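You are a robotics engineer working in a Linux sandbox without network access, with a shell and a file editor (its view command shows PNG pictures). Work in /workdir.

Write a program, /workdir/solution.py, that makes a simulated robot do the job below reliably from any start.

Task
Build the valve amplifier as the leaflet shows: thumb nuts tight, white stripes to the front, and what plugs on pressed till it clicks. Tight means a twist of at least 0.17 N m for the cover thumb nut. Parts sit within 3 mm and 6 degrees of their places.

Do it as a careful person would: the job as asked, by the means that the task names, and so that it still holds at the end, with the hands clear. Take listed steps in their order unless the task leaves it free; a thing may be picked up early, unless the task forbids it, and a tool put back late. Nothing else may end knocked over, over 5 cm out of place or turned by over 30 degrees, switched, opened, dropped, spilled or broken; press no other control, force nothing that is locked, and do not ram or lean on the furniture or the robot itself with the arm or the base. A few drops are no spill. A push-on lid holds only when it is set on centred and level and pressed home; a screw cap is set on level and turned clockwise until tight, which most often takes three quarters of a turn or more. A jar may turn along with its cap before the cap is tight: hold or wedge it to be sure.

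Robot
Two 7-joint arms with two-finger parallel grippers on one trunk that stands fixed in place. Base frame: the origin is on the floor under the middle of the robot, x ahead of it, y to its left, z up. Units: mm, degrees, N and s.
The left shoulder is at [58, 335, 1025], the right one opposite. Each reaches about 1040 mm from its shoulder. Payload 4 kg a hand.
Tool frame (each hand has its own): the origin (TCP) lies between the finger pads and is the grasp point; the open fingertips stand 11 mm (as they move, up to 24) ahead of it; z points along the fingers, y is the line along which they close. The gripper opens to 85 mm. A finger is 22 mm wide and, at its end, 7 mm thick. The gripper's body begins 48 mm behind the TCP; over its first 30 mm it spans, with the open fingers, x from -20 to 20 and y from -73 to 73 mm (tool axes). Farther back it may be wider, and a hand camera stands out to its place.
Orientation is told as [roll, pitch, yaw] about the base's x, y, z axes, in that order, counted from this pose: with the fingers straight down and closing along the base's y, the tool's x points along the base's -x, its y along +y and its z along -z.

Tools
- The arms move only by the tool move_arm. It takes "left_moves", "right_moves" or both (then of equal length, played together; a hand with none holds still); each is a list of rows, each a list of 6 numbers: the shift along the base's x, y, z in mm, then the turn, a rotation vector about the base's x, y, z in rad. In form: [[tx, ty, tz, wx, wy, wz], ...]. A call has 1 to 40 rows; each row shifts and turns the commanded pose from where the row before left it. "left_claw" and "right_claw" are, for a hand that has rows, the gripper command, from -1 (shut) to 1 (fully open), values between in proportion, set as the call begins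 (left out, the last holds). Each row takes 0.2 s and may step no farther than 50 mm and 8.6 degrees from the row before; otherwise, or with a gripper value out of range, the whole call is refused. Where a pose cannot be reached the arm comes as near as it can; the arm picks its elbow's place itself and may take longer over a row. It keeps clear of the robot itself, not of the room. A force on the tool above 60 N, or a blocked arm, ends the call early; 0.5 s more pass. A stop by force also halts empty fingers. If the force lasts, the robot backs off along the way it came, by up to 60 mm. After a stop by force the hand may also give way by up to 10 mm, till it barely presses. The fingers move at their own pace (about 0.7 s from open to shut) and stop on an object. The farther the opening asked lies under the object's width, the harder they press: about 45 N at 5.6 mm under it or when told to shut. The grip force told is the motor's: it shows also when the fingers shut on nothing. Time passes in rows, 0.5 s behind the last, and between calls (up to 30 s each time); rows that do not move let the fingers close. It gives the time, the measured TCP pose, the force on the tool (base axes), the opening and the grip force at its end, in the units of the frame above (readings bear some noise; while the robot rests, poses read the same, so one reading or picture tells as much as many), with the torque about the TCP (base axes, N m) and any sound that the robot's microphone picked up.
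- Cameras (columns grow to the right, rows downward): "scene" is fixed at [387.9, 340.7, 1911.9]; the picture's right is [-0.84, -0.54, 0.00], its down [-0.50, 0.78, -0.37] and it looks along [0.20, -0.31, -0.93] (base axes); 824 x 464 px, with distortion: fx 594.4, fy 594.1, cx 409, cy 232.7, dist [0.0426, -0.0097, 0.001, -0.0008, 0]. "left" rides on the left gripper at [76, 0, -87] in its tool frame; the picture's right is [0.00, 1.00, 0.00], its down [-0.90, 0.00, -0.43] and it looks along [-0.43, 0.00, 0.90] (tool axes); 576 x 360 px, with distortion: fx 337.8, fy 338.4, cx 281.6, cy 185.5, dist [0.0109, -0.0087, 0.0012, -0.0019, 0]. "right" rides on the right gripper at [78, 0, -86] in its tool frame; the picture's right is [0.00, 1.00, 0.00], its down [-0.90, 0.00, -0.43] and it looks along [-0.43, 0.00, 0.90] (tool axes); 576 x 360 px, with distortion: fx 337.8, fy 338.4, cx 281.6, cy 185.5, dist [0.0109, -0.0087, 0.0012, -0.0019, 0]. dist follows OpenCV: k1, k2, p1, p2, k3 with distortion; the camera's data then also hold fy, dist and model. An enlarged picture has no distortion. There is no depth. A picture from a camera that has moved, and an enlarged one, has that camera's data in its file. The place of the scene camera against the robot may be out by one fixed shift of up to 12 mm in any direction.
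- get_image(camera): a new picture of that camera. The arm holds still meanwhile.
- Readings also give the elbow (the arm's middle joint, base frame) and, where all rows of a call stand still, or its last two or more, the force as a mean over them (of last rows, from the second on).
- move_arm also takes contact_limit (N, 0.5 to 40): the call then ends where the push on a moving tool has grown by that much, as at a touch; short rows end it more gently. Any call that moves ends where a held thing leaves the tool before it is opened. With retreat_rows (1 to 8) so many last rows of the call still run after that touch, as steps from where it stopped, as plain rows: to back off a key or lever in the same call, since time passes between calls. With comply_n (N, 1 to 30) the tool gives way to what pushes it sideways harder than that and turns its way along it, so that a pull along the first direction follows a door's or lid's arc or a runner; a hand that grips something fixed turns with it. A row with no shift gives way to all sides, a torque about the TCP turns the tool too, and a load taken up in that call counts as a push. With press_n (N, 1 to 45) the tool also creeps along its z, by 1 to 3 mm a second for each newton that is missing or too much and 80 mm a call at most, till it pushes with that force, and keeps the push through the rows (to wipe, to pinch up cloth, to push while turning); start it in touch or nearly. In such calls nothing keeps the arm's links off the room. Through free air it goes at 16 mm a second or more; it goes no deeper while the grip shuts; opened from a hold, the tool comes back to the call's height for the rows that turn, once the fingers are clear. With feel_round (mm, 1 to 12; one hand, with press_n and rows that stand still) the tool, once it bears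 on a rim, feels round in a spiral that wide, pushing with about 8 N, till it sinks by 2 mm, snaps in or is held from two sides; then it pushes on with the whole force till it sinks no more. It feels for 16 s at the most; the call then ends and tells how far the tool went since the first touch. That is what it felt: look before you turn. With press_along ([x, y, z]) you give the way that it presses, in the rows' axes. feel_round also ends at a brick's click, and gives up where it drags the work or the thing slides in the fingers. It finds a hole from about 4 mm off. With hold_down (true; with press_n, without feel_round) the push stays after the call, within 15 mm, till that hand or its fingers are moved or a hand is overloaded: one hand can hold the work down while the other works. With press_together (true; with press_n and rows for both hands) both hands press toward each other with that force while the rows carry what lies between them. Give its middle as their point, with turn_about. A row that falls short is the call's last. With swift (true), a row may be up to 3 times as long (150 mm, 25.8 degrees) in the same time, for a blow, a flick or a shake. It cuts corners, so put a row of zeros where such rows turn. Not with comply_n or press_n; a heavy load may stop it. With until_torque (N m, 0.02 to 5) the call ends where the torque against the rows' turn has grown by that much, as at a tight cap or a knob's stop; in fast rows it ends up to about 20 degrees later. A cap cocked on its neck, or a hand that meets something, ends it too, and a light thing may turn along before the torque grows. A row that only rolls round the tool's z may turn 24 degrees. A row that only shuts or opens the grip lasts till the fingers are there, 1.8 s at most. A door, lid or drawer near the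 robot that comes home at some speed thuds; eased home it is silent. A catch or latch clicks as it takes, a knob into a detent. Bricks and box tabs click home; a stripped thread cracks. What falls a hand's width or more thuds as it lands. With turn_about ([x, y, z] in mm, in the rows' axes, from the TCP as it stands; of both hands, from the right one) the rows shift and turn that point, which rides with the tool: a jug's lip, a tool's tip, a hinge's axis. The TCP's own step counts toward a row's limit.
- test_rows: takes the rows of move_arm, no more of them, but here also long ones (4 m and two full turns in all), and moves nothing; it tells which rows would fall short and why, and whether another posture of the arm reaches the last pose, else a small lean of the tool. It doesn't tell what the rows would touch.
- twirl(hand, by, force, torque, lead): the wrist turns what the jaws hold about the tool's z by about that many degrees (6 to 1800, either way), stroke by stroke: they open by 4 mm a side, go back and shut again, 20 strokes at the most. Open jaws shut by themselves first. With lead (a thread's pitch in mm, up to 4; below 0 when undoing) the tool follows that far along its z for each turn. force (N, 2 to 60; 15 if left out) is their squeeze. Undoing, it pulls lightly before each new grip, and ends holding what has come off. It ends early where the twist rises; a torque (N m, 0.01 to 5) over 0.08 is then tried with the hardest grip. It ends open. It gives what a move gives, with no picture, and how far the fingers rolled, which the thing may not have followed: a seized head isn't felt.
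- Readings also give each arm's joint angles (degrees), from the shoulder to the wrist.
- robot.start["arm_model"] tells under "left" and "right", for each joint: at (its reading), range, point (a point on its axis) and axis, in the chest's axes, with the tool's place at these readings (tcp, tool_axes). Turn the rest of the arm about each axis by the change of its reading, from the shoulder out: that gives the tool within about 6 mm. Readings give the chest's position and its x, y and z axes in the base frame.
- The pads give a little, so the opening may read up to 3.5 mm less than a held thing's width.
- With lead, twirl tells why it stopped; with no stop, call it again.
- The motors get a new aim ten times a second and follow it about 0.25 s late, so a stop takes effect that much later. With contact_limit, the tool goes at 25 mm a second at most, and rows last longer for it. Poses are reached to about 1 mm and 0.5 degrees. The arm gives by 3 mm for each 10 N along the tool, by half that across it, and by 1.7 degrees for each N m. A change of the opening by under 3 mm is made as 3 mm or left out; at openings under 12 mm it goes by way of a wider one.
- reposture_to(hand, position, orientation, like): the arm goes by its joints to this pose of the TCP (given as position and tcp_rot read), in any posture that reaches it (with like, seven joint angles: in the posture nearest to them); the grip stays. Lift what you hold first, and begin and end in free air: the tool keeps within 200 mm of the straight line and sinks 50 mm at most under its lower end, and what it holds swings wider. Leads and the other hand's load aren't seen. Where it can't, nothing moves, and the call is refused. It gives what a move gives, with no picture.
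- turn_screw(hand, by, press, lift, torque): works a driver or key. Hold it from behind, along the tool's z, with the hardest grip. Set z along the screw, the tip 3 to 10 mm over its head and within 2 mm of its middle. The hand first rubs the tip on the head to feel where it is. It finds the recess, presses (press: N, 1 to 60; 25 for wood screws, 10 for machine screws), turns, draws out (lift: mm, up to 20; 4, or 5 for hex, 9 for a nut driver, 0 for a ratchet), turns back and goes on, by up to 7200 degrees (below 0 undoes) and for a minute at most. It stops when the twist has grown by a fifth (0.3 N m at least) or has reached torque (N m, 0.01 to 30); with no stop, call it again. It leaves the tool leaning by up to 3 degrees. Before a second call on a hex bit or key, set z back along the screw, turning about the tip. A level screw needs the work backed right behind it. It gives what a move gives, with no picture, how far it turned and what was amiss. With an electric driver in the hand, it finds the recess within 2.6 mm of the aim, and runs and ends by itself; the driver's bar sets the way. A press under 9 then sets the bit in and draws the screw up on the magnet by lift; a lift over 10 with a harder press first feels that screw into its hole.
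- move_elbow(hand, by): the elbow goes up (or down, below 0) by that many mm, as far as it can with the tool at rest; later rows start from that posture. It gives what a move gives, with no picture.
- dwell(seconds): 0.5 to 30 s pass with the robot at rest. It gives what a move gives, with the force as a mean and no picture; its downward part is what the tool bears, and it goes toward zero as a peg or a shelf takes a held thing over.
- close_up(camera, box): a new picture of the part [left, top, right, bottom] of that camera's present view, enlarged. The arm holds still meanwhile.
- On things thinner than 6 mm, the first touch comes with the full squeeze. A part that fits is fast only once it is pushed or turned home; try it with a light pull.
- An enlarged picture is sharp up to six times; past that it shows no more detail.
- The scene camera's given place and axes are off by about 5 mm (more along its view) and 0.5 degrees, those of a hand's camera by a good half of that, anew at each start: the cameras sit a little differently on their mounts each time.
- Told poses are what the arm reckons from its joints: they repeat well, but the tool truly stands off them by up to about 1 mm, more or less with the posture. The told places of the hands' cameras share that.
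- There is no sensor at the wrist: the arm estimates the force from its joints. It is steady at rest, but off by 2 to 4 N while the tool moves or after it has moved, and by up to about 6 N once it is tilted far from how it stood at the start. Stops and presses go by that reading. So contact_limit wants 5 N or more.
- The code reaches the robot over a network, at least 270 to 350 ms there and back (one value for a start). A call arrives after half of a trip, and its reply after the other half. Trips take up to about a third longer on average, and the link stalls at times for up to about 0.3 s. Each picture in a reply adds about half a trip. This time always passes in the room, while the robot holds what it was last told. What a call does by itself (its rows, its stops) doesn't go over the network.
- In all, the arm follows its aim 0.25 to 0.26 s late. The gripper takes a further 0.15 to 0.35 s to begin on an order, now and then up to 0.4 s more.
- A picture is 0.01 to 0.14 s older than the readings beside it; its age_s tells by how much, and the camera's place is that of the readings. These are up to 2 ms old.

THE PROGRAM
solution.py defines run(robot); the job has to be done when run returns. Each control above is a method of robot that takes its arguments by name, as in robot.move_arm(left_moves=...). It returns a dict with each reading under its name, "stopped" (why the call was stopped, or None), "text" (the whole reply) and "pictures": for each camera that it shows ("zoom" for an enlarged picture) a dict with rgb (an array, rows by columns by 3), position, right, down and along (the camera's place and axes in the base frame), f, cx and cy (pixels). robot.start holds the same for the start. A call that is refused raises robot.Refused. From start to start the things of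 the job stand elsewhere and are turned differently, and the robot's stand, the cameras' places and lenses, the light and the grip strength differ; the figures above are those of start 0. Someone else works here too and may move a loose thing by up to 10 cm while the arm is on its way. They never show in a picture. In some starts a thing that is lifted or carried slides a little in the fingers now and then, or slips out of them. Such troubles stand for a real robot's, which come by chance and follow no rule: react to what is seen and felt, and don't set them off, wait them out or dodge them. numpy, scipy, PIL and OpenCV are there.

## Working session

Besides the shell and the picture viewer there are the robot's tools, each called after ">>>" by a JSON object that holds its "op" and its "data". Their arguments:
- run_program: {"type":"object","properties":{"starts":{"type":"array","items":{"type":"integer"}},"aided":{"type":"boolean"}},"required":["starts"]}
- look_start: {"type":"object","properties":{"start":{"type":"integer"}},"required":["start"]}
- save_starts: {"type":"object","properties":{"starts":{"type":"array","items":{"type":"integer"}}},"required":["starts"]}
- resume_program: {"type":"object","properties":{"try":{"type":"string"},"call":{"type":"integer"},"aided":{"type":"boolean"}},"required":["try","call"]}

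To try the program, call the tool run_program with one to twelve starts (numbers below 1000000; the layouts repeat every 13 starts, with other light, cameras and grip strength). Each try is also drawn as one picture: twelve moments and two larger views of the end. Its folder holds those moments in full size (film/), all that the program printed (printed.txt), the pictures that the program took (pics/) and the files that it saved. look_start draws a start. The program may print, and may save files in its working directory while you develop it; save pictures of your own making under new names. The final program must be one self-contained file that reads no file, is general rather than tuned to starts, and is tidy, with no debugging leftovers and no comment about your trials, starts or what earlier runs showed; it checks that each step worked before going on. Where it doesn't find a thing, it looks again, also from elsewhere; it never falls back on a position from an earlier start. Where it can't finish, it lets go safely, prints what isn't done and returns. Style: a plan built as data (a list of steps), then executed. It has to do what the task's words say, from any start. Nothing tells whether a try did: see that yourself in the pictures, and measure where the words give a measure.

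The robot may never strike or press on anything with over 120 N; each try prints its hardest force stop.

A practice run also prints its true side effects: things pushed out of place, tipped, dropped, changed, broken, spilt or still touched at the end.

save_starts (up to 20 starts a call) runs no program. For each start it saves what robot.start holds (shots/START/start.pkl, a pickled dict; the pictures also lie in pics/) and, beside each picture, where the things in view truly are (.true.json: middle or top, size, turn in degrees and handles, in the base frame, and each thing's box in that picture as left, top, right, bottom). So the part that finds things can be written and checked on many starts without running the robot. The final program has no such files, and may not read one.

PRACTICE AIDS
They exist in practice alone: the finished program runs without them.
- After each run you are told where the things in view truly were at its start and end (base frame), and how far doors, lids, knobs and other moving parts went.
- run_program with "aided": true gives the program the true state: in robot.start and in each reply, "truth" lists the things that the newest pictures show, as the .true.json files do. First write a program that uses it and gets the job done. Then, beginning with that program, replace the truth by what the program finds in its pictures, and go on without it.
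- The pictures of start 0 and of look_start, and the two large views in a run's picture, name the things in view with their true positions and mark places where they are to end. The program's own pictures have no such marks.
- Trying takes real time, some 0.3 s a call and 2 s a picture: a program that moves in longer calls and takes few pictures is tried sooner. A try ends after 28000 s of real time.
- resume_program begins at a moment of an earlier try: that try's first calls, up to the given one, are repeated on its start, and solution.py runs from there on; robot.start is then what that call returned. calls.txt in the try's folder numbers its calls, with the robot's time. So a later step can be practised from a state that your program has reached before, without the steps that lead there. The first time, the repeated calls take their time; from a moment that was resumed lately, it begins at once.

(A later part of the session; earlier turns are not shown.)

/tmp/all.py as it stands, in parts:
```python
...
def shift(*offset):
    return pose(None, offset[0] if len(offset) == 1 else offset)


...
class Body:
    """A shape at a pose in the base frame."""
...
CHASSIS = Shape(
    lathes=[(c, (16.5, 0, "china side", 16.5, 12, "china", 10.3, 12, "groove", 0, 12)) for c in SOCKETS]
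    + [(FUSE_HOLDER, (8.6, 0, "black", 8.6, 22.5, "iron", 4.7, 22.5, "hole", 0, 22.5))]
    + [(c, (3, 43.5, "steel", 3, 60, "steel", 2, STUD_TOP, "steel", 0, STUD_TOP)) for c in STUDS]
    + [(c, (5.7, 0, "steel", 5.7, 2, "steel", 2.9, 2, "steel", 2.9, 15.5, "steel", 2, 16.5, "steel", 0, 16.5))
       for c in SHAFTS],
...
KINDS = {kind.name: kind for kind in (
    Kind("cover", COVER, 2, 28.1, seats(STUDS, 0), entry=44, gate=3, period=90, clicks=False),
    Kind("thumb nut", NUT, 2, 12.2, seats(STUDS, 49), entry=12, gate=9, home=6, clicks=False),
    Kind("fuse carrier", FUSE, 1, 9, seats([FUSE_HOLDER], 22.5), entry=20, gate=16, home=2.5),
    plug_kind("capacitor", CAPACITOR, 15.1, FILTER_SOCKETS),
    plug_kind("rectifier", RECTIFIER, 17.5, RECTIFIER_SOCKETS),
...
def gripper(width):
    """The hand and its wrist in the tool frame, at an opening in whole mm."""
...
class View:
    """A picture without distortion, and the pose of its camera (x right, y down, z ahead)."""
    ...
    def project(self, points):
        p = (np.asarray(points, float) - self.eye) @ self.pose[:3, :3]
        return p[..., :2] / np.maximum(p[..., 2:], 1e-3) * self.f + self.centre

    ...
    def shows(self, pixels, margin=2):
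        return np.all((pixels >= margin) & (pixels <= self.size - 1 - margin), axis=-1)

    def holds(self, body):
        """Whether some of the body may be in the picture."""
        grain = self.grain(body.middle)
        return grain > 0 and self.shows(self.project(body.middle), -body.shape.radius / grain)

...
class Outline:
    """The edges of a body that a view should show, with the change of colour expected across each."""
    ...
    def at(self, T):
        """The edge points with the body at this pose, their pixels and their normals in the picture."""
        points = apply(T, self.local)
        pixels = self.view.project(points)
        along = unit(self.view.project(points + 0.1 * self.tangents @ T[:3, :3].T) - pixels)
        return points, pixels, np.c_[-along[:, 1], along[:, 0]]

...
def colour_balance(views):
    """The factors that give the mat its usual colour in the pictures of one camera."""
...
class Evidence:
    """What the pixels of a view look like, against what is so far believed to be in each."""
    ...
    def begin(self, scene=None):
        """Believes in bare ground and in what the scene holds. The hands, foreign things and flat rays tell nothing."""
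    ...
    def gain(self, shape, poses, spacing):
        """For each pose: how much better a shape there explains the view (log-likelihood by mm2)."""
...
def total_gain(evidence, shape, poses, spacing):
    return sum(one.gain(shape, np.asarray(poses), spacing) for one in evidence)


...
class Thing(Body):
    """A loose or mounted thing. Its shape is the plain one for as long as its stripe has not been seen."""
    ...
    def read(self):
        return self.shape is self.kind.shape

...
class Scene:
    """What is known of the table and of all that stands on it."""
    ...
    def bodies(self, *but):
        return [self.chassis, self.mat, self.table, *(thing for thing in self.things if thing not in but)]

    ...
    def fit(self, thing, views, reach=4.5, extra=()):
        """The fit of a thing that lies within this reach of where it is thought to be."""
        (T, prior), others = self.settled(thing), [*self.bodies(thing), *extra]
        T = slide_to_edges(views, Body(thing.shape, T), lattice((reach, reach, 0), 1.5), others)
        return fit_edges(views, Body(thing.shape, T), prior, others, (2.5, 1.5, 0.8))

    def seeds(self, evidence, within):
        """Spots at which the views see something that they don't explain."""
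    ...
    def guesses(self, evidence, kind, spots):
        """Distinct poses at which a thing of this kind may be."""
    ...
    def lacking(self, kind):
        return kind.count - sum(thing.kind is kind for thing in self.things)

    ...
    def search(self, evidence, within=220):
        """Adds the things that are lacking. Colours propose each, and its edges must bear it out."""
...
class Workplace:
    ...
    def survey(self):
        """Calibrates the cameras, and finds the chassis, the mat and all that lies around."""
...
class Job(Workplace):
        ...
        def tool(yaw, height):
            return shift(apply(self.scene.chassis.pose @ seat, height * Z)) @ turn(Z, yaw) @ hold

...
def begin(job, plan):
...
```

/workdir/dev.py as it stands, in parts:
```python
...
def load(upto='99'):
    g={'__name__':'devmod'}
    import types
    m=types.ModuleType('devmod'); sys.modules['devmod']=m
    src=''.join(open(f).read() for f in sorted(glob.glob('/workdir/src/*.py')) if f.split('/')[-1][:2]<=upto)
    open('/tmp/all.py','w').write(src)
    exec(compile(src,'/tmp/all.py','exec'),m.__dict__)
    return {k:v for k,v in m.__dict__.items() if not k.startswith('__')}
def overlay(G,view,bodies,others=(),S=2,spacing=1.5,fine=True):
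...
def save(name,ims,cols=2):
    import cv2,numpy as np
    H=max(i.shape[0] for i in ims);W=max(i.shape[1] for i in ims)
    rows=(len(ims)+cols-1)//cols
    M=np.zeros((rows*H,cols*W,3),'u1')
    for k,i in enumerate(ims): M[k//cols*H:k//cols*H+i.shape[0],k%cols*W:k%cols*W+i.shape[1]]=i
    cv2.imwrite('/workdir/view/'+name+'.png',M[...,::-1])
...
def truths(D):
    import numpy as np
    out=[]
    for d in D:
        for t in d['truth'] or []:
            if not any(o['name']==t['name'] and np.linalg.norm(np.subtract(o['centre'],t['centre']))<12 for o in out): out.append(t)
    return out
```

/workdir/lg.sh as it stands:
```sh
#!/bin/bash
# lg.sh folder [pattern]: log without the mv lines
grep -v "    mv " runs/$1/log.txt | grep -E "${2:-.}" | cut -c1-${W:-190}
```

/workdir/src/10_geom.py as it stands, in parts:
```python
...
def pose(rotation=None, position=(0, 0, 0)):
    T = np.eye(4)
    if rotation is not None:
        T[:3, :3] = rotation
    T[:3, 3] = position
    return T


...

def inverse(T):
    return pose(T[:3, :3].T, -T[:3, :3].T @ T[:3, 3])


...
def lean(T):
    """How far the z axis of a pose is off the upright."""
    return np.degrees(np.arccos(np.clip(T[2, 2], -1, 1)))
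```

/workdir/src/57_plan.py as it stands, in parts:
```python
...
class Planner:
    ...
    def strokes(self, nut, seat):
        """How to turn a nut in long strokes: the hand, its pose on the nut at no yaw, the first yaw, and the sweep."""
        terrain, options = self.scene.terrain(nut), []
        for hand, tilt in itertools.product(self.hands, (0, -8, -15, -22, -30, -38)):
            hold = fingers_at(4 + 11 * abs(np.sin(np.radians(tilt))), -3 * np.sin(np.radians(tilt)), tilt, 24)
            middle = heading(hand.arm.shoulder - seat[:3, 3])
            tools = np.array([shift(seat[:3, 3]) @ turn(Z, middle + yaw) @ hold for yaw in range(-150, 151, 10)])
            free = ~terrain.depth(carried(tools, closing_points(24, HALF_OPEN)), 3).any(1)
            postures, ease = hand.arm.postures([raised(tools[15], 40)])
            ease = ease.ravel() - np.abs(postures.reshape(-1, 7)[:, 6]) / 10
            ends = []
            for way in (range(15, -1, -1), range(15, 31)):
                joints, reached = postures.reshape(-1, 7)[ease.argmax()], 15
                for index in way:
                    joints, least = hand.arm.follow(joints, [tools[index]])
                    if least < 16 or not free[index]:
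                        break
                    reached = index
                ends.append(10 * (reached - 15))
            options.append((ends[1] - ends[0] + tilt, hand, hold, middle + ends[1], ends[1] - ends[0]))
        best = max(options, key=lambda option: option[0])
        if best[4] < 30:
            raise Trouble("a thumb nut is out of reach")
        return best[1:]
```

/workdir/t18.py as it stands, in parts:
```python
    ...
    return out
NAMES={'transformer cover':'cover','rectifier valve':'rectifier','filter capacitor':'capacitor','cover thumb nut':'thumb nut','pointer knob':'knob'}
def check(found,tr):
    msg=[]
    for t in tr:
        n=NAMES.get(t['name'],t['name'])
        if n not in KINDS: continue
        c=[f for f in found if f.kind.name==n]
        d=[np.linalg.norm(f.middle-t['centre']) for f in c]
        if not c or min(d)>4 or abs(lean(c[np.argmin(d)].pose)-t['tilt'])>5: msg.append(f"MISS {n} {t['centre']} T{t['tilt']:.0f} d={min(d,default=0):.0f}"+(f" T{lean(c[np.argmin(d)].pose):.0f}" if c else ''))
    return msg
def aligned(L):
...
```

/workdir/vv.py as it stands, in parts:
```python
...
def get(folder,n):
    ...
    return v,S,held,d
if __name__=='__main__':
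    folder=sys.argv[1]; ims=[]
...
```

View /workdir/view/vv.png

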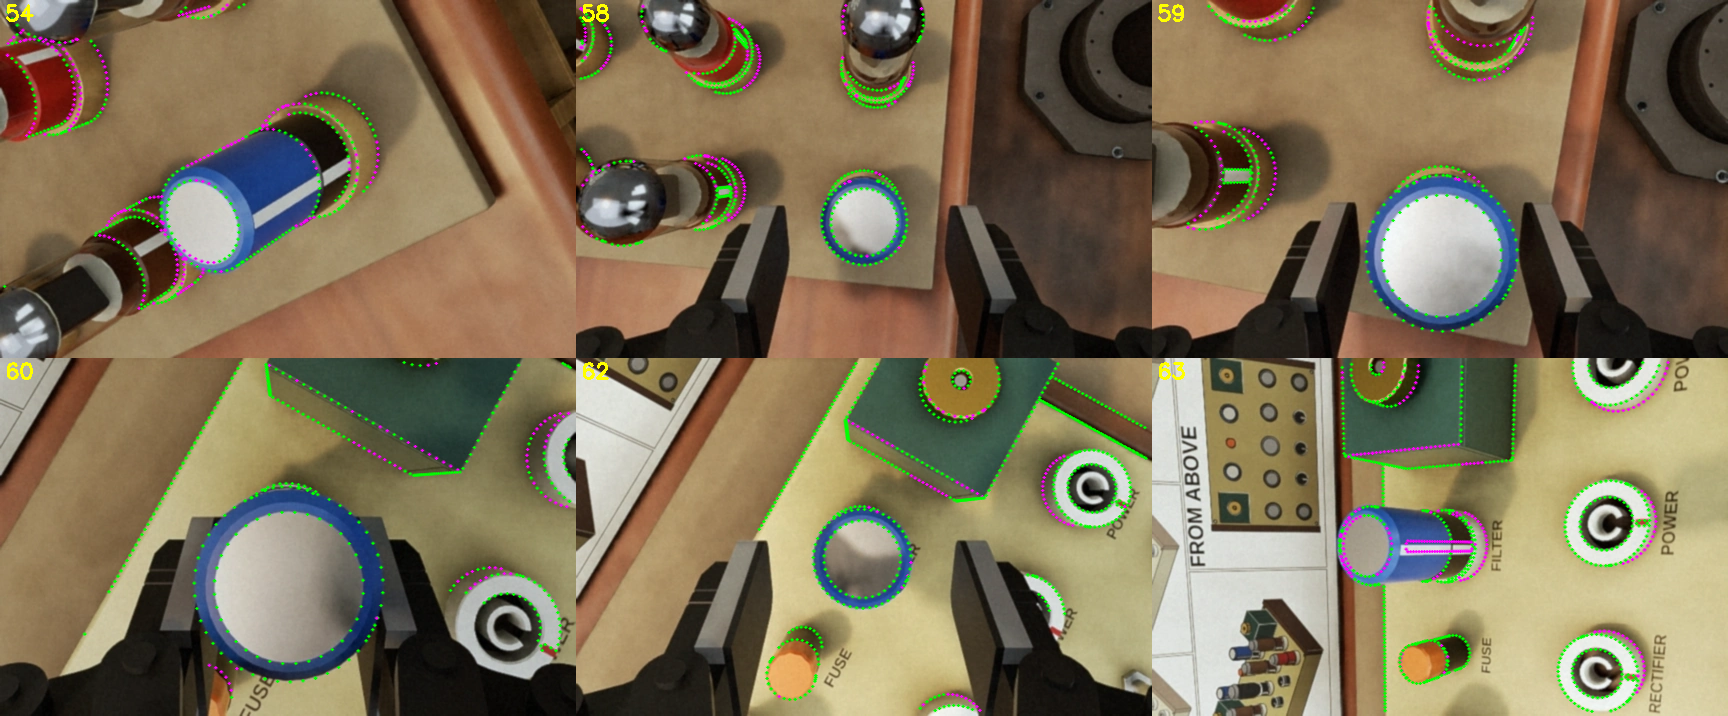

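```bash
cd /workdir; awk -F'[][ ]' '$2>=328 && $2<=440' runs/020_start146/log.txt | grep -v "    mv \|review False\|s\] $" | cut -c1-180 | sed 's/the commanded pose.*l \[/[/' | head -90
```

```text
[328 v63 701s] chassis 0.82 180 [-0.   0.1 -0.2  0.   0.  -0. ]
[328 v63 701s] stripe 81 True 10 1.0
[328 v63 701s] check capacitor True 0.9 278 [-0.2 -0.5  1.8] 1.5 -0.6
[328 v63 701s] PRINT done: put on capacitor 2
[328 v63 701s] == done; next: put on rectifier 1 cpu 68 real 1857
[328 v63 701s] plan rectifier [906.2 203.8 766. ] 91 left 26.3 margin 9.0 w 36 tilts 53 38 to [574.3 384.8 775.5] 0 False
[330 v64 712s] review True rectifier 90 [906.2 203.8 766. ] [-4.2 -8.8  0.2] 0.43 31 -0.5 0.5
[330 v64 712s] searched []
[332 v65 714s] searched []
[335 v67 718s] searched []
[339 v69 727s] searched []
[343 v71 740s] searched []
[347 v73 758s] searched [('rectifier', array([934., 226., 767.]), 90)]
[347 v73 758s] PRINT   no rectifier can be gripped
[348 v73 768s] PRINT   no rectifier can be gripped
[349 v73 770s] PRINT   no rectifier can be gripped
[350 v73 773s] PRINT   no rectifier can be gripped
[351 v73 776s] PRINT   no rectifier can be gripped
[352 v73 779s] PRINT   no rectifier can be gripped
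[352 v73 779s] PRINT FAILED put on rectifier 1
[353 v73 782s] plan power valve [572.9 315.6 808. ] 0 left 1.3 margin 9.0 w 28 tilts 0 1 to [685.6 151.8 822.8] 1 True
[356 v74 792s] review True power valve 0 [572.9 315.6 808. ] [ 0.7  0.6 -0.1] 0.69 47 2.8 2.7
[359 v75 798s] at grasp 0.62 50 3.2 [-0.4  0.   0.3 -0.5 -0.7  0. ] hand off [0.6 0.5 0.3]
[363 v76 804s] chassis 0.81 310 [ 0.6  1.   0.4  0.   0.  -0.2]
[363 v76 804s] held 0.63 50 [[ 0.2  0.3  0.4] [-0.7  0.6  0. ]] 0.58 53 [[ -9.4  -0.2  -2.4] [  0.1 -11.5   0.2]]
[363 v76 804s] line up [-1.8 -1.6 27.7] 0.6 2.54
[365 v77 806s] chassis 0.8 248 [ 0.2 -0.3  0.  -0.   0.   0. ]
[365 v77 806s] held 0.63 51 [[ 0.  -0.1  0. ] [-0.2  0.4 -0. ]] 0.45 34 [[ -6.4  -0.4 -10.6] [  0.5 -19.4   1.3]]
[365 v77 806s] line up [ 0.8  1.1 15.7] 0.6 1.45
[367 v78 808s] chassis 0.72 108 [-0.1 -0.2 -0.5 -0.   0.   0.1]
[367 v78 808s] held 0.58 46 [[ 0.1  0.  -0. ] [ 0.   0.1 -0. ]] 0.53 43 [[ -6.5  -0.6 -11.8] [  0.2 -19.    0.5]]
[367 v78 808s] line up [ 0.8 -0.2 16.4] 0.5 0.86
[369 v78 813s] lowered 3.1
[370 v78 815s]   call move_arm {'press_n': 28, 'press_along': [0, 0, -1]} None ['heard: snap'] [-6.8, -1.3, 23.1] 28.9 []
[371 v78 816s]   call move_arm {'press_n': 6, 'press_along': [0, 0, -1]} None [] [-0.4, -3.2, 6.5] 28.9 []
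[375 v79 821s] chassis 0.77 125 [-0.3 -0.3 -0.5  0.   0.  -0. ]
[375 v79 821s] stripe 0 False 0 0.0
[375 v79 821s] check power valve False 0.5 12 [0.5 0.3 0.2] 10.2 0.6
[377 v80 824s] chassis 0.91 10 [ 0.4  0.8  0.2 -0.   0.   0. ]
[377 v80 824s] stripe 93 True 10 0.0
[377 v80 824s] check power valve True 0.84 25 [0.3 0.1 1.7] 10.2 1.8
[377 v80 824s] plan power valve [686.  154.8 854.4] 7 left 0.5 margin 9.0 w 28 tilts 13 16 to [685.5 154.7 823.6] 12 True
[379 v81 828s] review True power valve 7 [686.  154.8 854.4] [ 1.5 -3.3  0.5] 0.56 10 1.8 2.0
[379 v81 828s] searched []
[381 v82 831s] searched []
[383 v83 833s] searched [('power valve', array([687., 151., 855.]), 7)]
[383 v83 833s] plan power valve [687.1 150.8 855.1] 7 left 0.3 margin 9.0 w 28 tilts 12 16 to [685.5 154.7 823.5] 12 True
[385 v84 839s] review True power valve 7 [687.1 150.8 855.1] [0.1 0.9 0.5] 0.62 14 1.9 1.5
[385 v84 839s] stripe 89 True 10 0.0
[386 v85 839s] other driver valve [572.6 244.4 798. ] [ 0.7  1.9 -0. ] 0.45 30
[387 v86 839s] other power valve [653.1 245.5 808. ] [-0.5 -0.   0. ] 0.52 40
[387 v86 839s] plan power valve [686.9 151.8 856.1] 7 left 0.6 margin 9.0 w 28 tilts 12 16 to [685.5 154.6 823.5] 12 True
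[389 v87 845s] review True power valve 7 [686.9 151.8 856.1] [0.  0.2 0.3] 0.67 8 1.5 1.5
[389 v87 845s] searched []
[391 v88 848s] searched []
[393 v89 851s] searched [('power valve', array([686., 153., 859.]), 1)]
[393 v89 851s] plan power valve [686.2 152.9 858.9] 1 left 0.4 margin 9.0 w 28 tilts 1 7 to [686.  154.7 822.2] 7 True
[395 v90 856s] review True power valve 2 [686.2 152.9 858.9] [-2.2 -0.1  1.6] 0.78 65 1.9 2.1
[395 v90 856s] stripe 93 True 10 0.0
[396 v91 856s] other driver valve [572.5 245.8 798. ] [0.6 0.6 0. ] 0.54 38
[397 v92 856s] other power valve [652.7 245.1 808. ] [1.2 1.6 0.1] 0.49 37
[397 v92 856s] plan power valve [684.  152.8 860.6] 2 left 0.5 margin 9.0 w 28 tilts 2 7 to [686.  154.7 822.2] 7 True
[399 v93 863s] review True power valve 1 [684.  152.8 860.6] [ 2.9  1.  -0.3] 0.85 60 1.6 1.1
[402 v94 868s] at grasp 0.91 74 2.9 [ 0.2  0.1 -0.1  0.4 -0.  -0. ] hand off [-0.2 -0.2  0.3]
[404 v94 871s]   call move_arm {} None ['heard: pop'] [0.5, -2.3, 0.0] 28.9 []
[406 v95 873s] chassis 0.5 4 [-0.6  2.1  0.1 -0.  -0.  -0.1]
[406 v95 873s] held 0.75 61 [[-0.  -0.1 -0.1] [ 0.2 -0.1  0. ]] 0.62 51 [[ -5.4  -0.  -13.4] [  0.2 -16.1   0.6]]
[406 v95 873s] line up [ 0.3 -0.4 26.2] 0.6 0.64
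[408 v96 875s] chassis 0.12 1 [ 0.6  0.1  0.2 -0.  -0.  -0.1]
[418 v102 891s] PRINT   the chassis was not where it had been
[421 v103 898s] holder 0.94 81 [ 1.3  0.8 -0.1]
[421 v103 898s] held 0.69 54 [[ 0.3  0.1 -0.1] [-0.1  0.   0. ]] 0.47 40 [[ -7.    0.1  -7.9] [ -0.  -12.6  -0. ]]
[421 v103 898s] line up [-2.3 -0.3 26.6] 0.2 2.34
[423 v104 901s] holder 0.91 65 [ 0.3 -0.2  0. ]
[423 v104 901s] held 0.66 54 [[ 0.1 -0.  -0.1] [-0.   0.3  0. ]] 0.59 44 [[ -6.2   0.  -13.8] [  0.1 -18.6   0.3]]
[423 v104 901s] line up [ 0.7  0.3 16. ] 0.4 0.9
[425 v105 903s] holder 0.94 69 [-0.   0.1 -0. ]
[425 v105 903s] held 0.65 53 [[ 0.1  0.  -0.1] [ 0.   0.1  0. ]] 0.5 38 [[ -6.8  -0.  -13.7] [  0.  -17.6   0.1]]
[425 v105 903s] line up [-0.8 -0.1 16.1] 0.2 0.79
[427 v105 908s]   call move_arm {'contact_limit': 7} stopped in row 10 (left hand): the force on the tool changed by as much as was asked; [] [-1.5, -0.6, 
[427 v105 908s] lowered 4.2
[429 v105 911s] plan power valve [652.7 245.1 808. ] 0 left 0.2 margin 9.0 w 28 tilts 0 10 to [685.9 158.7 821.2] 10 True
[431 v106 916s] review True power valve 0 [652.7 245.1 808. ] [0.3 0.2 0. ] 0.68 52 2.0 2.2
[431 v106 916s] stripe 54 True 10 0.0
[432 v107 916s] other driver valve [653.2 315.8 798. ] [-1.5 -0.8  0. ] 0.65 59
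[432 v107 916s] stripe 94 True 10 0.0
[433 v108 916s] other driver valve [572.5 245.8 798. ] [ 1.8 -0.3  0.1] 0.6 41
[434 v109 916s] other power valve [733.1 315.9 808. ] [-0.6 -0.   0.1] 0.69 68
[434 v109 916s] stripe 100 True 10 0.0
[434 v109 916s] plan power valve [653.  245.3 808.1] 0 left 0.9 margin 9.0 w 28 tilts 0 10 to [685.9 158.7 821.2] 10 True
```

```bash
cd /workdir; cat > t43.py <<'EOF'
import pickle,sys,numpy as np
for s,ns in ((146,range(12,100,6)),(143,range(12,80,5)),(147,range(12,130,9))):
    print(s,[f"{np.linalg.det(pickle.load(open(f'runs/020_start{s}/v/{n}.pkl','rb'))['chassis'])-1:.0e}" for n in ns])
last=None
for n in range(11,75):
    d=pickle.load(open(f'runs/020_start146/v/{n}.pkl','rb'))
    r=[T[:3,3].round().tolist() for name,T,m,read in d['things'] if name=='rectifier']
    if r!=last: print(n,r); last=r
EOF
python3 t43.py; W=170 ./lg.sh 020_start146 'rectifier|survey' | head -20
```

```text
146 ['7e-16', '1e-14', '1e-12', '8e-11', '7e-09', '2e-07', '1e-05', '1e-05', '1e-05', '4e-04', '4e-04', '4e-03', '3e-02', '3e-02', '3e-02']
143 ['0e+00', '2e-16', '3e-14', '7e-13', '2e-11', '2e-11', '4e-11', '3e-09', '3e-09', '7e-07', '7e-07', '2e-05', '2e-05', '2e-04']
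147 ['-2e-16', '-3e-14', '-2e-11', '-2e-11', '-2e-11', '-2e-11', '-2e-11', '-2e-11', '-4e-11', '-1e-09', '-8e-08', '-7e-07', '-6e-05', '-4e-02']
11 [[937.0, 180.0, 767.0]]
65 []
74 [[950.0, 262.0, 768.0]]
[16 v10 21s] survey [699.   30.9 810.5] -89.76263631917821 [('ring', 1)]
[328 v63 701s] == done; next: put on rectifier 1 cpu 68 real 1857
[328 v63 701s] plan rectifier [906.2 203.8 766. ] 91 left 26.3 margin 9.0 w 36 tilts 53 38 to [574.3 384.8 775.5] 0 False
[330 v64 712s] review True rectifier 90 [906.2 203.8 766. ] [-4.2 -8.8  0.2] 0.43 31 -0.5 0.5
[347 v73 758s] searched [('rectifier', array([934., 226., 767.]), 90)]
[347 v73 758s] PRINT   no rectifier can be gripped
[348 v73 768s] PRINT   no rectifier can be gripped
[349 v73 770s] PRINT   no rectifier can be gripped
[350 v73 773s] PRINT   no rectifier can be gripped
[351 v73 776s] PRINT   no rectifier can be gripped
[352 v73 779s] PRINT   no rectifier can be gripped
[352 v73 779s] PRINT FAILED put on rectifier 1
```

```bash
cd /workdir; OMP_NUM_THREADS=1 python3 vv.py runs/020_start146 1 2 3 4 64 65 68 69 73
```

```text
(no output)
```

View /workdir/view/vv.png

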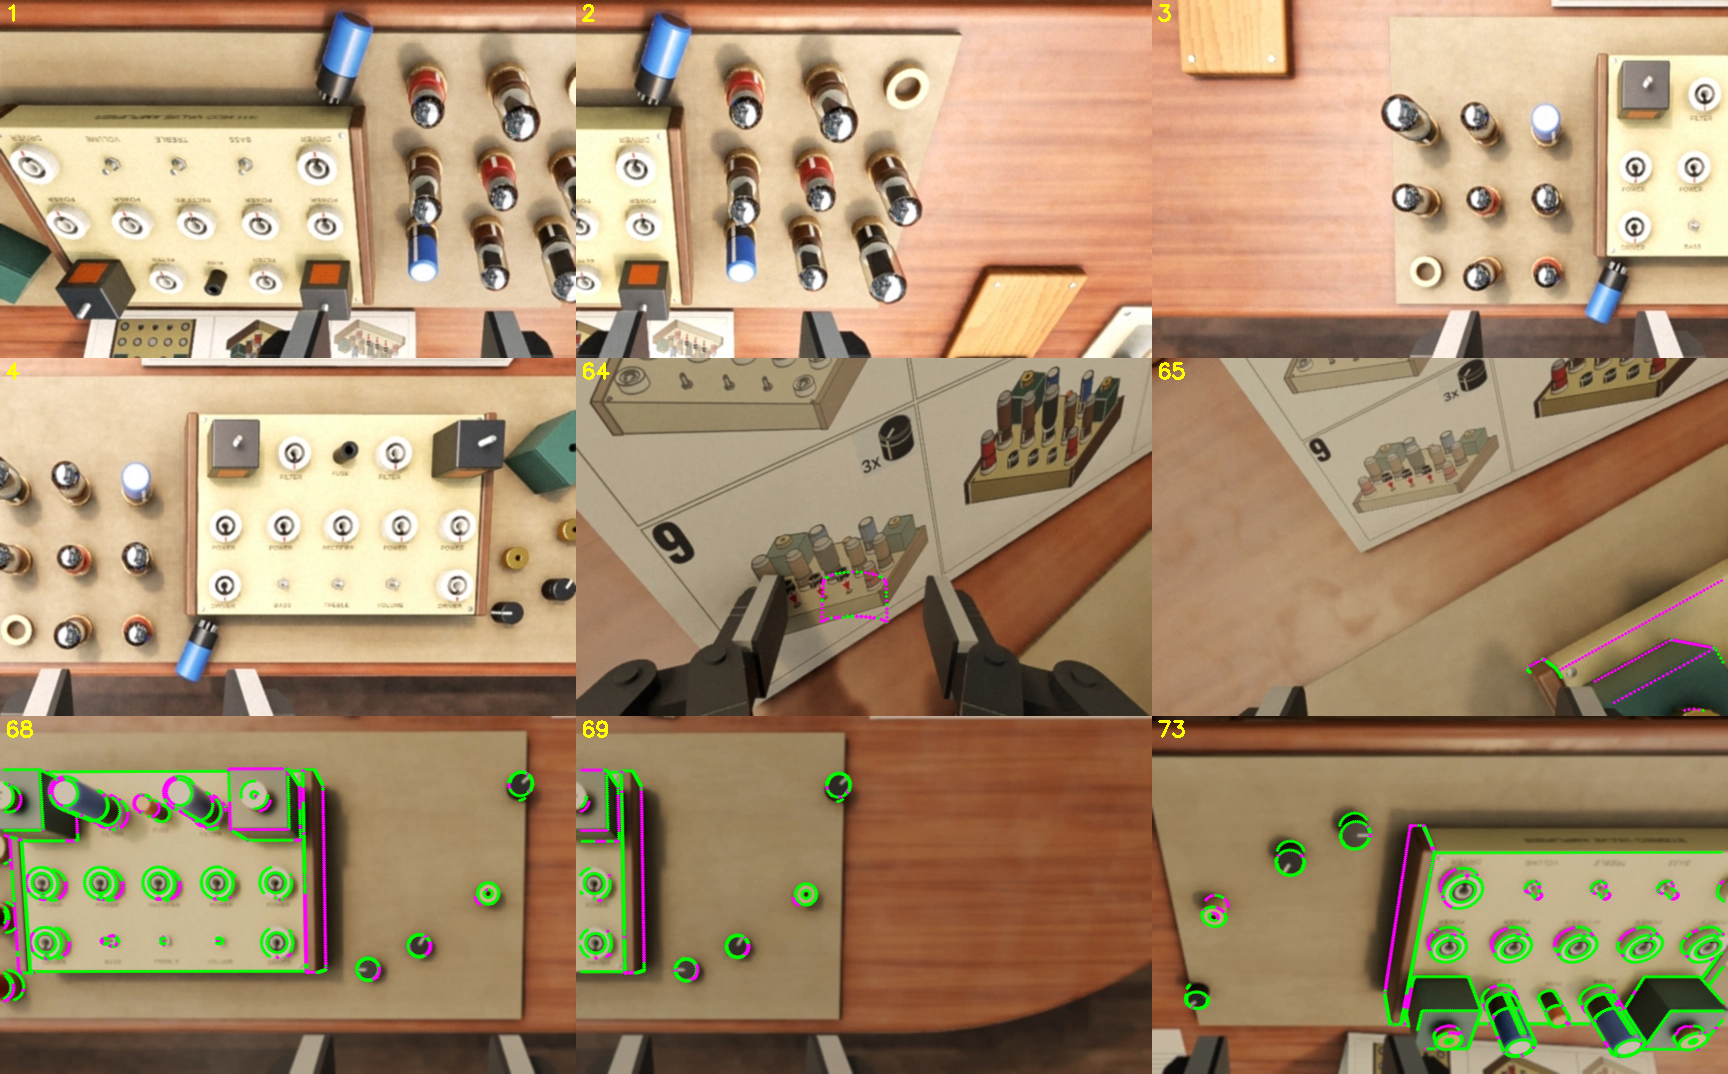

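```bash
cd /workdir; python3 - <<'EOF'
def sub(f,a,b,n=1):
    s=open(f).read(); assert s.count(a)>=1,(f,a); open(f,'w').write(s.replace(a,b) if n==0 else s.replace(a,b,n))
sub('src/10_geom.py','''def inverse(T):
    return pose(T[:3, :3].T, -T[:3, :3].T @ T[:3, 3])
''','''def inverse(T):
    return np.linalg.inv(T)
''')
EOF
cat > sv.py <<'EOF'
# replays the survey of a run from its dev pictures
import vv,sys,glob,time,os; from vv import *
NAMES={'transformer cover':'cover','rectifier valve':'rectifier','filter capacitor':'capacitor','cover thumb nut':'thumb nut','pointer knob':'knob'}
def truth(L):
    f=f'data/truth{L}.pkl'
    if not os.path.exists(f): pickle.dump(dev.truths(dev.survey(L)),open(f,'wb'))
    return pickle.load(open(f,'rb'))
def survey_views(folder,rebalance=True):
    cp=pickle.load(open(sorted(glob.glob(folder+'/cp*.pkl'),key=lambda s:int(s.split('cp')[-1][:-4]))[0],'rb'))
    V=[]
    for k in (0,1):
        told,mount,bal=cp['hands'][k][:3]; vs=[]
        for n in range(1+4*k,5+4*k):
            v=get(folder,n)[0]; tool=v.told@inverse(told); v.pose=tool@mount; v.hands=[Body(v.hands[0].shape,tool)]; vs.append(v)
        if rebalance: bal=colour_balance(vs)
        for v in vs: v.rgb=v.rgb*bal; v.bal=bal
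        V+=vs
    return V,Body(CHASSIS,cp['chassis'])
def check(found,tr):
    msg=[]
    for t in tr:
        n=NAMES.get(t['name'],t['name'])
        if n not in KINDS: continue
        c=[f for f in found if f.kind.name==n]; d=[np.linalg.norm(f.middle-t['centre']) for f in c]
        if not c or min(d)>6 or abs(lean(c[np.argmin(d)].pose)-t['tilt'])>15: msg.append(f"MISS {n} {np.round(t['centre']).astype(int)} T{t['tilt']:.0f} d={min(d,default=0):.0f}"+(f" T{lean(c[np.argmin(d)].pose):.0f}" if c else ''))
    return msg
def draw(V,things,name='sv'):
    out=[]
    for v in V:
        im=np.clip(v.rgb,0,255).astype('u1').copy()
        for t in things:
            if not v.holds(t): continue
            o=Outline(v,t,[x for x in things if x is not t],1.5)
            for p in o.at(t.pose)[1] if len(o.local)>1 else []: cv2.circle(im,tuple((p*16).astype(int)),6,(0,255,0),-1,cv2.LINE_AA,4)
            p=v.project(t.middle)
            if t.kind.name!='ring' and v.shows(p): cv2.putText(im,t.kind.name[:3],tuple((p+[-12,-16]).astype(int)),0,.4,(0,255,255),1,cv2.LINE_AA)
        out.append(im)
    dev.save(name,out,3)
def replay(folder):
    V,ch=survey_views(folder); E=[Evidence(v) for v in V]; S=Scene(E,ch); S.search(E); return V,E,S
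if __name__=='__main__':
    for folder in sys.argv[1:]:
        t0=time.time(); V,E,S=replay(folder); s=int(folder.split('start')[-1])
        print(s,'L',s%13,round(time.time()-t0),V[0].bal.round(2).tolist(),V[4].bal.round(2).tolist(),check(S.things,truth(s%13)),[(k.name,S.lacking(k)) for k in KINDS.values() if S.lacking(k)],flush=True)
    draw(V,S.things)
    m=np.dstack([S.foreign*255,(S.off_mat<0)*200,(S.range<220)*120]).astype('u1')[::-1,::-1]; cv2.imwrite('view/map.png',m)
EOF
OMP_NUM_THREADS=1 python3 sv.py runs/020_start146; python3 -c "
import cv2,numpy as np
a=cv2.imread('view/sv.png');m=cv2.imread('view/map.png');m=cv2.resize(m,(576,303));a[720:1023,1152:]=m;cv2.imwrite('view/sv.png',a)"
```

```text
146 L 3 29 [0.7400000095367432, 0.7200000286102295, 0.6399999856948853] [0.800000011920929, 0.7599999904632568, 0.6899999976158142] ['MISS rectifier [735 385 815] T0 d=261 T92'] [('ring', 1)]
```

View /workdir/view/sv.png

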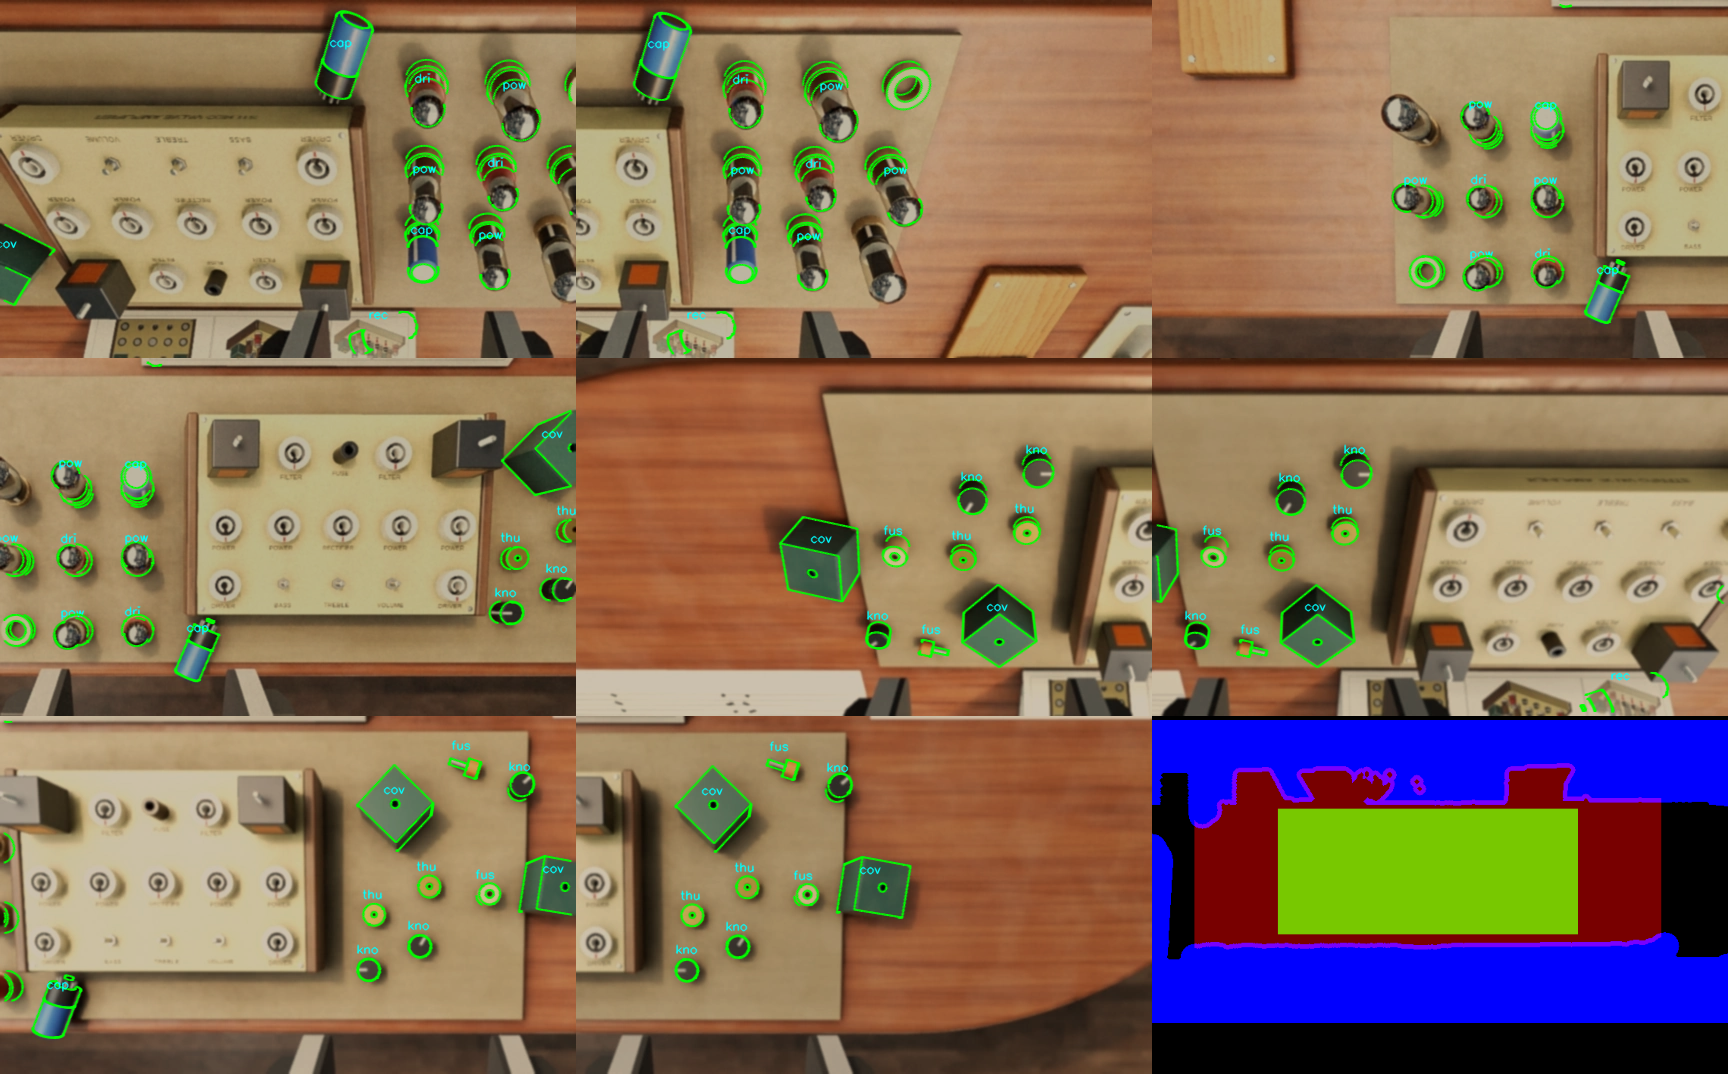

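```bash
cd /workdir; cat > t44.py <<'EOF'
from sv import *
V,E,S=replay('runs/020_start146')
k=KINDS['rectifier']; ph=[t for t in S.things if t.kind is k][0]
S.things.remove(ph)
for e in E: e.begin(S)
print('least',k.least_gain)
for name,T in (('phantom',ph.pose),('true',shift(734,385,775.5))):
    t=Thing(k.shape.plain,T,k); f=S.fit(t,V)
    print(name,[round(float(e.gain(t.shape,np.array([T]),t.shape.radius/7)[0])) for e in E],f.support,f.count,f.pose[:3,3],[round(float(e.gain(t.shape,np.array([f.pose]),t.shape.radius/7)[0])) for e in E])
t.pose=f.pose
sp=S.seeds(E,220); print([T[:3,3].round() for T in S.guesses(E,k,sp)])
ims=[]
for v in V[:4]:
    if v.holds(t):
        im=dev.overlay(G,v,[t],S.bodies(),S=4); u,w=np.clip((v.project(t.middle)*4).astype(int),250,[576*4-250,360*4-250]); ims.append(im[w-250:w+250,u-250:u+250])
dev.save('a',ims,4)
for t in S.things:
    if t.kind.plug:
        f=S.fit(t,V); print(t.kind.name,round(f.support,2),f.count,end='; ')
EOF
OMP_NUM_THREADS=1 python3 t44.py
```

```text
least 4950.375
phantom [3742, 4666, 0, 0, 0, 4803, 0, 0] 0.5937217844501267 248 [927.8 161.8 768.9] [3747, 4705, 0, 0, 0, 4767, 0, 0]
true [1225, 1315, 1055, -312, 0, 0, 0, 0] 0.8118375253445895 220 [732.6 385.9 775.6] [760, 1704, 1022, -104, 0, 0, 0, 0]
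[array([888., 156., 767.]), array([882., 230., 767.]), array([892., 264., 767.]), array([896., 132., 767.]), array([932., 176., 767.]), array([882., 186., 767.]), array([900., 230., 767.]), array([880., 202., 767.]), array([930., 240., 767.]), array([882., 212., 767.]), array([864., 156., 778.]), array([882., 228., 767.]), array([876., 216., 764.]), array([914., 200., 767.]), array([916., 168., 767.]), array([950., 218., 767.]), array([932., 144., 767.]), array([848., 252., 767.]), array([868., 192., 764.]), array([948., 256., 767.]), array([888., 108., 767.]), array([956., 168., 767.]), array([924., 120., 767.]), array([890., 202., 767.]), array([900., 224., 764.]), array([964., 192., 767.]), array([876., 174., 767.]), array([900., 224., 767.]), array([926.,  90., 767.]), array([942., 158., 767.]), array([926., 206., 767.]), array([906., 226., 767.]), array([890., 196., 767.]), array([554., 168., 767.]), array([750., 406., 778.]), array([748., 400., 775.]), array([888.,  94., 767.]), array([976., 236., 767.]), array([896., 148., 767.]), array([950., 114., 767.]), array([687.,  31., 822.])]
capacitor 0.82 888; capacitor 0.83 453; driver valve 0.86 207; driver valve 0.84 167; power valve 0.87 266; power valve 0.89 201; power valve 0.85 221; power valve 0.75 158; 
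```

View /workdir/view/a.png

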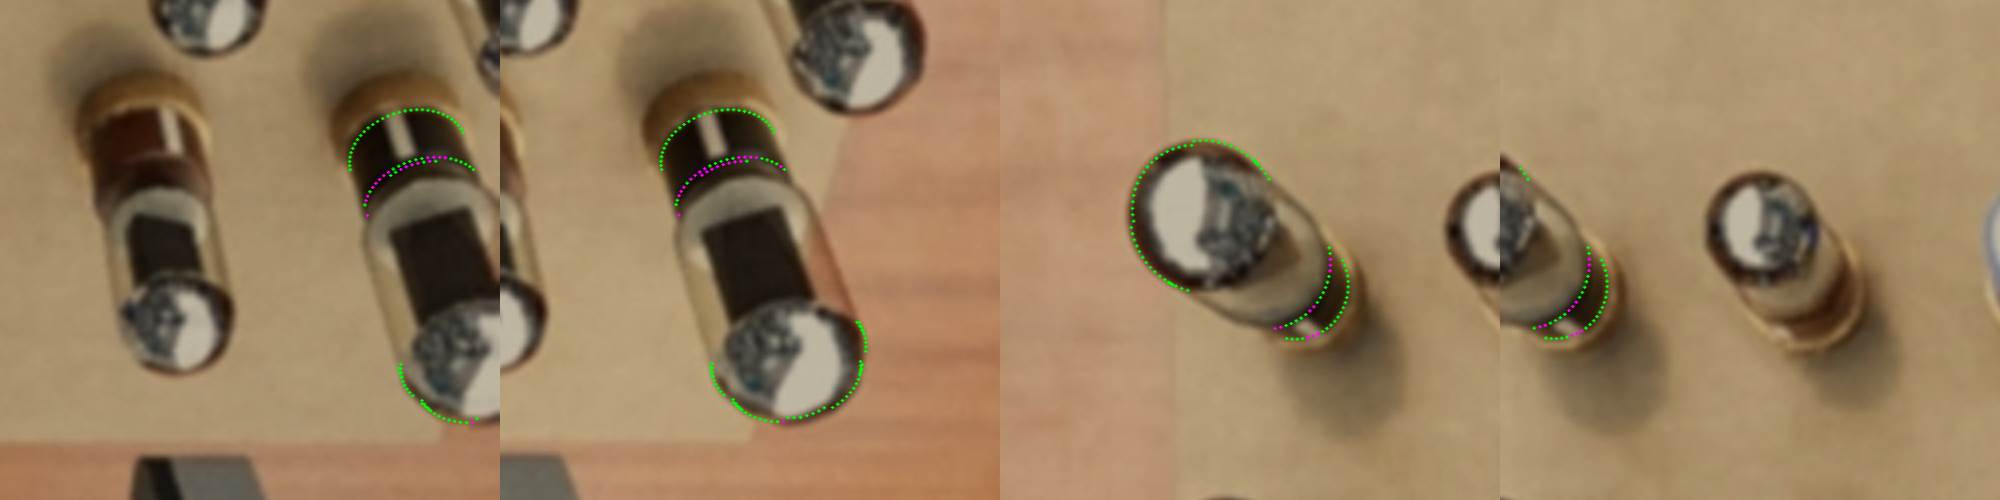

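```bash
cd /workdir; cat > mkset.py <<'EOF'
# caches balanced, aligned survey views: data/set/START.pkl
import sys,os,glob,pickle,cv2,numpy as np
os.makedirs('data/set',exist_ok=True)
def put(s,V,ch):
    pickle.dump(([(cv2.imencode('.webp',np.clip(v.rgb,0,255).astype('u1'),[cv2.IMWRITE_WEBP_QUALITY,97])[1],v.pose,v.f,v.centre,v.hands[0].pose) for v in V],ch.pose),open(f'data/set/{s}.pkl','wb'))
if sys.argv[1]=='old':
    from t18 import *
    for L in range(13):
        VV,V,ch,tr=aligned(L); put(104+L,V,ch)
else:
    from sv import *
    for folder in sys.argv[1:]:
        try: put(int(folder.split('start')[-1]),*survey_views(folder))
        except Exception as e: print(folder,repr(e))
EOF
cat >> sv.py <<'EOF'
EOF
python3 - <<'EOF'
s=open('/workdir/sv.py').read()
s=s.replace('''def replay(folder):
    V,ch=survey_views(folder); E''','''def cached(s):
    D,ch=pickle.load(open(f'data/set/{s}.pkl','rb')); V=[]
    for jpg,T,f,c,tool in D:
        v=View.__new__(View); v.rgb=cv2.imdecode(jpg,cv2.IMREAD_COLOR).astype('f4'); v.pose=T; v.f=f; v.centre=c; v.size=np.array(v.rgb.shape[1::-1]); v.softer={}; v.hands=[Body(gripper(42),tool)]; v.bal=np.ones(3); V.append(v)
    return V,Body(CHASSIS,ch)
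def replay(folder):
    V,ch=survey_views(folder) if '/' in folder else cached(folder); E''')
open('/workdir/sv.py','w').write(s)
EOF
export OMP_NUM_THREADS=1; python3 mkset.py old & python3 mkset.py runs/020_* runs/019_* runs/018_*; wait; ls data/set | tr '\n' ' '
cat > t45.py <<'EOF'
# gain and support of the true plugs, with variants
from sv import *
for s in sys.argv[1:]:
    V,ch=cached(s); E=[Evidence(v) for v in V]; S=Scene(E,ch); out=[]
    for e in E: e.begin(S)
    for t in truth(int(s)%13):
        k=KINDS.get(NAMES.get(t['name'],t['name']))
        if k and k.plug and t['tilt']<5:
            th=Thing(k.shape.plain,shift(*t['centre'][:2],776),k); f=S.fit(th,V)
            g=total_gain(E,th.shape,[f.pose],th.shape.radius/7)[0]/k.least_gain
            out.append(f"{k.name[:3]}:{g:.1f}/{f.support*100:.0f}")
    print(s,' '.join(out),flush=True)
EOF
cat > all.sh <<'EOF'
#!/bin/bash
# all.sh script: runs it over the whole survey set on two cores
export OMP_NUM_THREADS=1; cd /workdir; L=($(ls data/set | sed 's/.pkl//' | sort -n)); n=${#L[@]}; h=$((n/2))
python3 $1 ${L[@]:0:$h} > /tmp/a.txt 2>&1 & python3 $1 ${L[@]:$h} > /tmp/b.txt 2>&1; wait; cat /tmp/a.txt /tmp/b.txt
EOF
chmod +x all.sh; ./all.sh t45.py
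```

```text
1.pkl 104.pkl 105.pkl 106.pkl 107.pkl 108.pkl 109.pkl 110.pkl 111.pkl 112.pkl 113.pkl 114.pkl 115.pkl 116.pkl 130.pkl 131.pkl 132.pkl 133.pkl 14.pkl 143.pkl 144.pkl 145.pkl 146.pkl 147.pkl 148.pkl 149.pkl 4.pkl 1 rec:4.2/90 pow:3.1/85 pow:3.2/82 pow:4.2/86 pow:3.6/83 dri:6.6/87 dri:5.5/87 cap:12.5/89 cap:7.9/90
4 rec:3.0/88 pow:3.1/93 pow:3.2/90 pow:4.1/87 pow:3.7/82 dri:5.8/84 dri:4.9/86 cap:12.0/92 cap:7.6/88
14 rec:2.9/89 pow:2.9/86 pow:3.0/85 pow:3.9/85 pow:3.5/86 dri:6.3/83 dri:5.4/82 cap:12.0/88 cap:7.4/83
104 rec:3.9/77 pow:3.4/82 pow:4.0/85 pow:5.9/78 pow:5.1/76 dri:6.5/78 dri:5.1/81 cap:13.0/83 cap:7.5/75
105 rec:3.7/84 pow:3.0/86 pow:3.3/83 pow:4.3/84 pow:3.7/79 dri:6.1/82 dri:5.0/76 cap:11.6/90 cap:7.7/88
106 rec:4.6/83 pow:3.6/84 pow:4.1/86 pow:4.7/80 pow:4.3/87 dri:6.1/87 dri:5.7/85 cap:7.6/91
107 rec:2.5/84 pow:3.4/81 pow:2.0/84 pow:3.6/89 pow:3.8/86 dri:5.1/82 dri:5.7/86 cap:9.2/85
108 rec:3.5/84 pow:2.9/82 pow:3.2/82 pow:3.8/86 pow:3.6/79 dri:5.9/89 dri:5.5/81 cap:10.3/91 cap:7.2/84
109 rec:4.5/75 pow:3.5/86 pow:4.2/87 pow:4.7/83 pow:4.6/85 dri:6.1/79 dri:4.9/78 cap:11.1/85
110 rec:4.3/68 pow:3.7/87 pow:4.3/70 pow:4.3/80 dri:5.0/85 dri:5.7/77
111 rec:3.6/82 pow:3.2/84 pow:3.3/82 pow:3.8/80 pow:3.6/87 dri:5.8/81 dri:5.8/81
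112 rec:2.7/82 pow:3.6/85 pow:2.5/91 pow:3.6/85 pow:4.6/79 dri:5.2/83 dri:5.7/80 cap:8.8/91
113 rec:4.0/83 pow:3.3/85 pow:3.8/89 pow:4.6/83 pow:4.3/83 dri:6.1/84 dri:5.3/86
114 rec:4.2/77 pow:3.1/81 pow:3.4/78 pow:3.9/81 pow:3.9/79 dri:5.9/86 dri:5.5/77
115 rec:2.1/85 pow:2.6/86 pow:2.7/86 pow:3.4/77 pow:2.8/87 dri:5.2/84 dri:4.7/85 cap:7.1/90
116 rec:1.8/82 pow:2.8/79 pow:1.9/81 pow:3.2/80 dri:4.9/83 dri:5.6/71 cap:8.5/79
130 rec:2.8/79 pow:3.2/85 pow:2.9/88 pow:4.8/75 pow:4.6/79 dri:6.5/82 dri:5.6/82 cap:13.6/79 cap:7.0/79
131 rec:1.4/90 pow:2.4/82 pow:2.4/84 pow:2.8/86 pow:2.6/91 dri:5.1/83 dri:4.3/88 cap:10.2/88 cap:6.5/82
132 rec:4.4/72 pow:3.3/73 pow:3.3/74 pow:4.2/74 pow:3.4/70 dri:7.0/79 dri:5.0/76 cap:7.5/70
133 rec:2.3/81 pow:3.1/76 pow:2.4/76 pow:3.5/80 pow:3.5/83 dri:5.3/87 dri:5.7/78 cap:8.4/83
143 rec:1.5/85 pow:2.9/84 pow:2.6/94 pow:4.6/71 pow:3.8/79 dri:6.3/85 dri:4.8/83 cap:11.3/71 cap:6.1/77
144 rec:3.5/88 pow:2.9/91 pow:3.2/84 pow:3.6/90 pow:3.8/84 dri:6.1/89 dri:5.1/91 cap:12.2/91 cap:7.7/90
145 rec:2.4/84 pow:2.9/87 pow:3.0/78 pow:3.6/74 pow:3.1/82 dri:6.2/84 dri:5.0/84 cap:7.0/76
146 rec:0.8/82 pow:2.2/85 pow:1.6/76 pow:2.0/88 pow:2.0/87 dri:4.2/84 dri:3.8/87 cap:6.5/80
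147 rec:2.6/85 pow:3.0/84 pow:2.8/83 pow:3.7/85 pow:3.4/87 dri:5.9/87 dri:5.1/82 cap:11.4/86 cap:7.1/84
148 rec:4.6/67 pow:3.2/81 pow:3.6/72 pow:4.4/85 pow:4.2/72 dri:6.4/83 dri:4.8/80 cap:10.9/69
149 rec:4.4/74 pow:3.0/89 pow:3.8/80 pow:4.8/76 dri:6.7/85 dri:5.3/85
```

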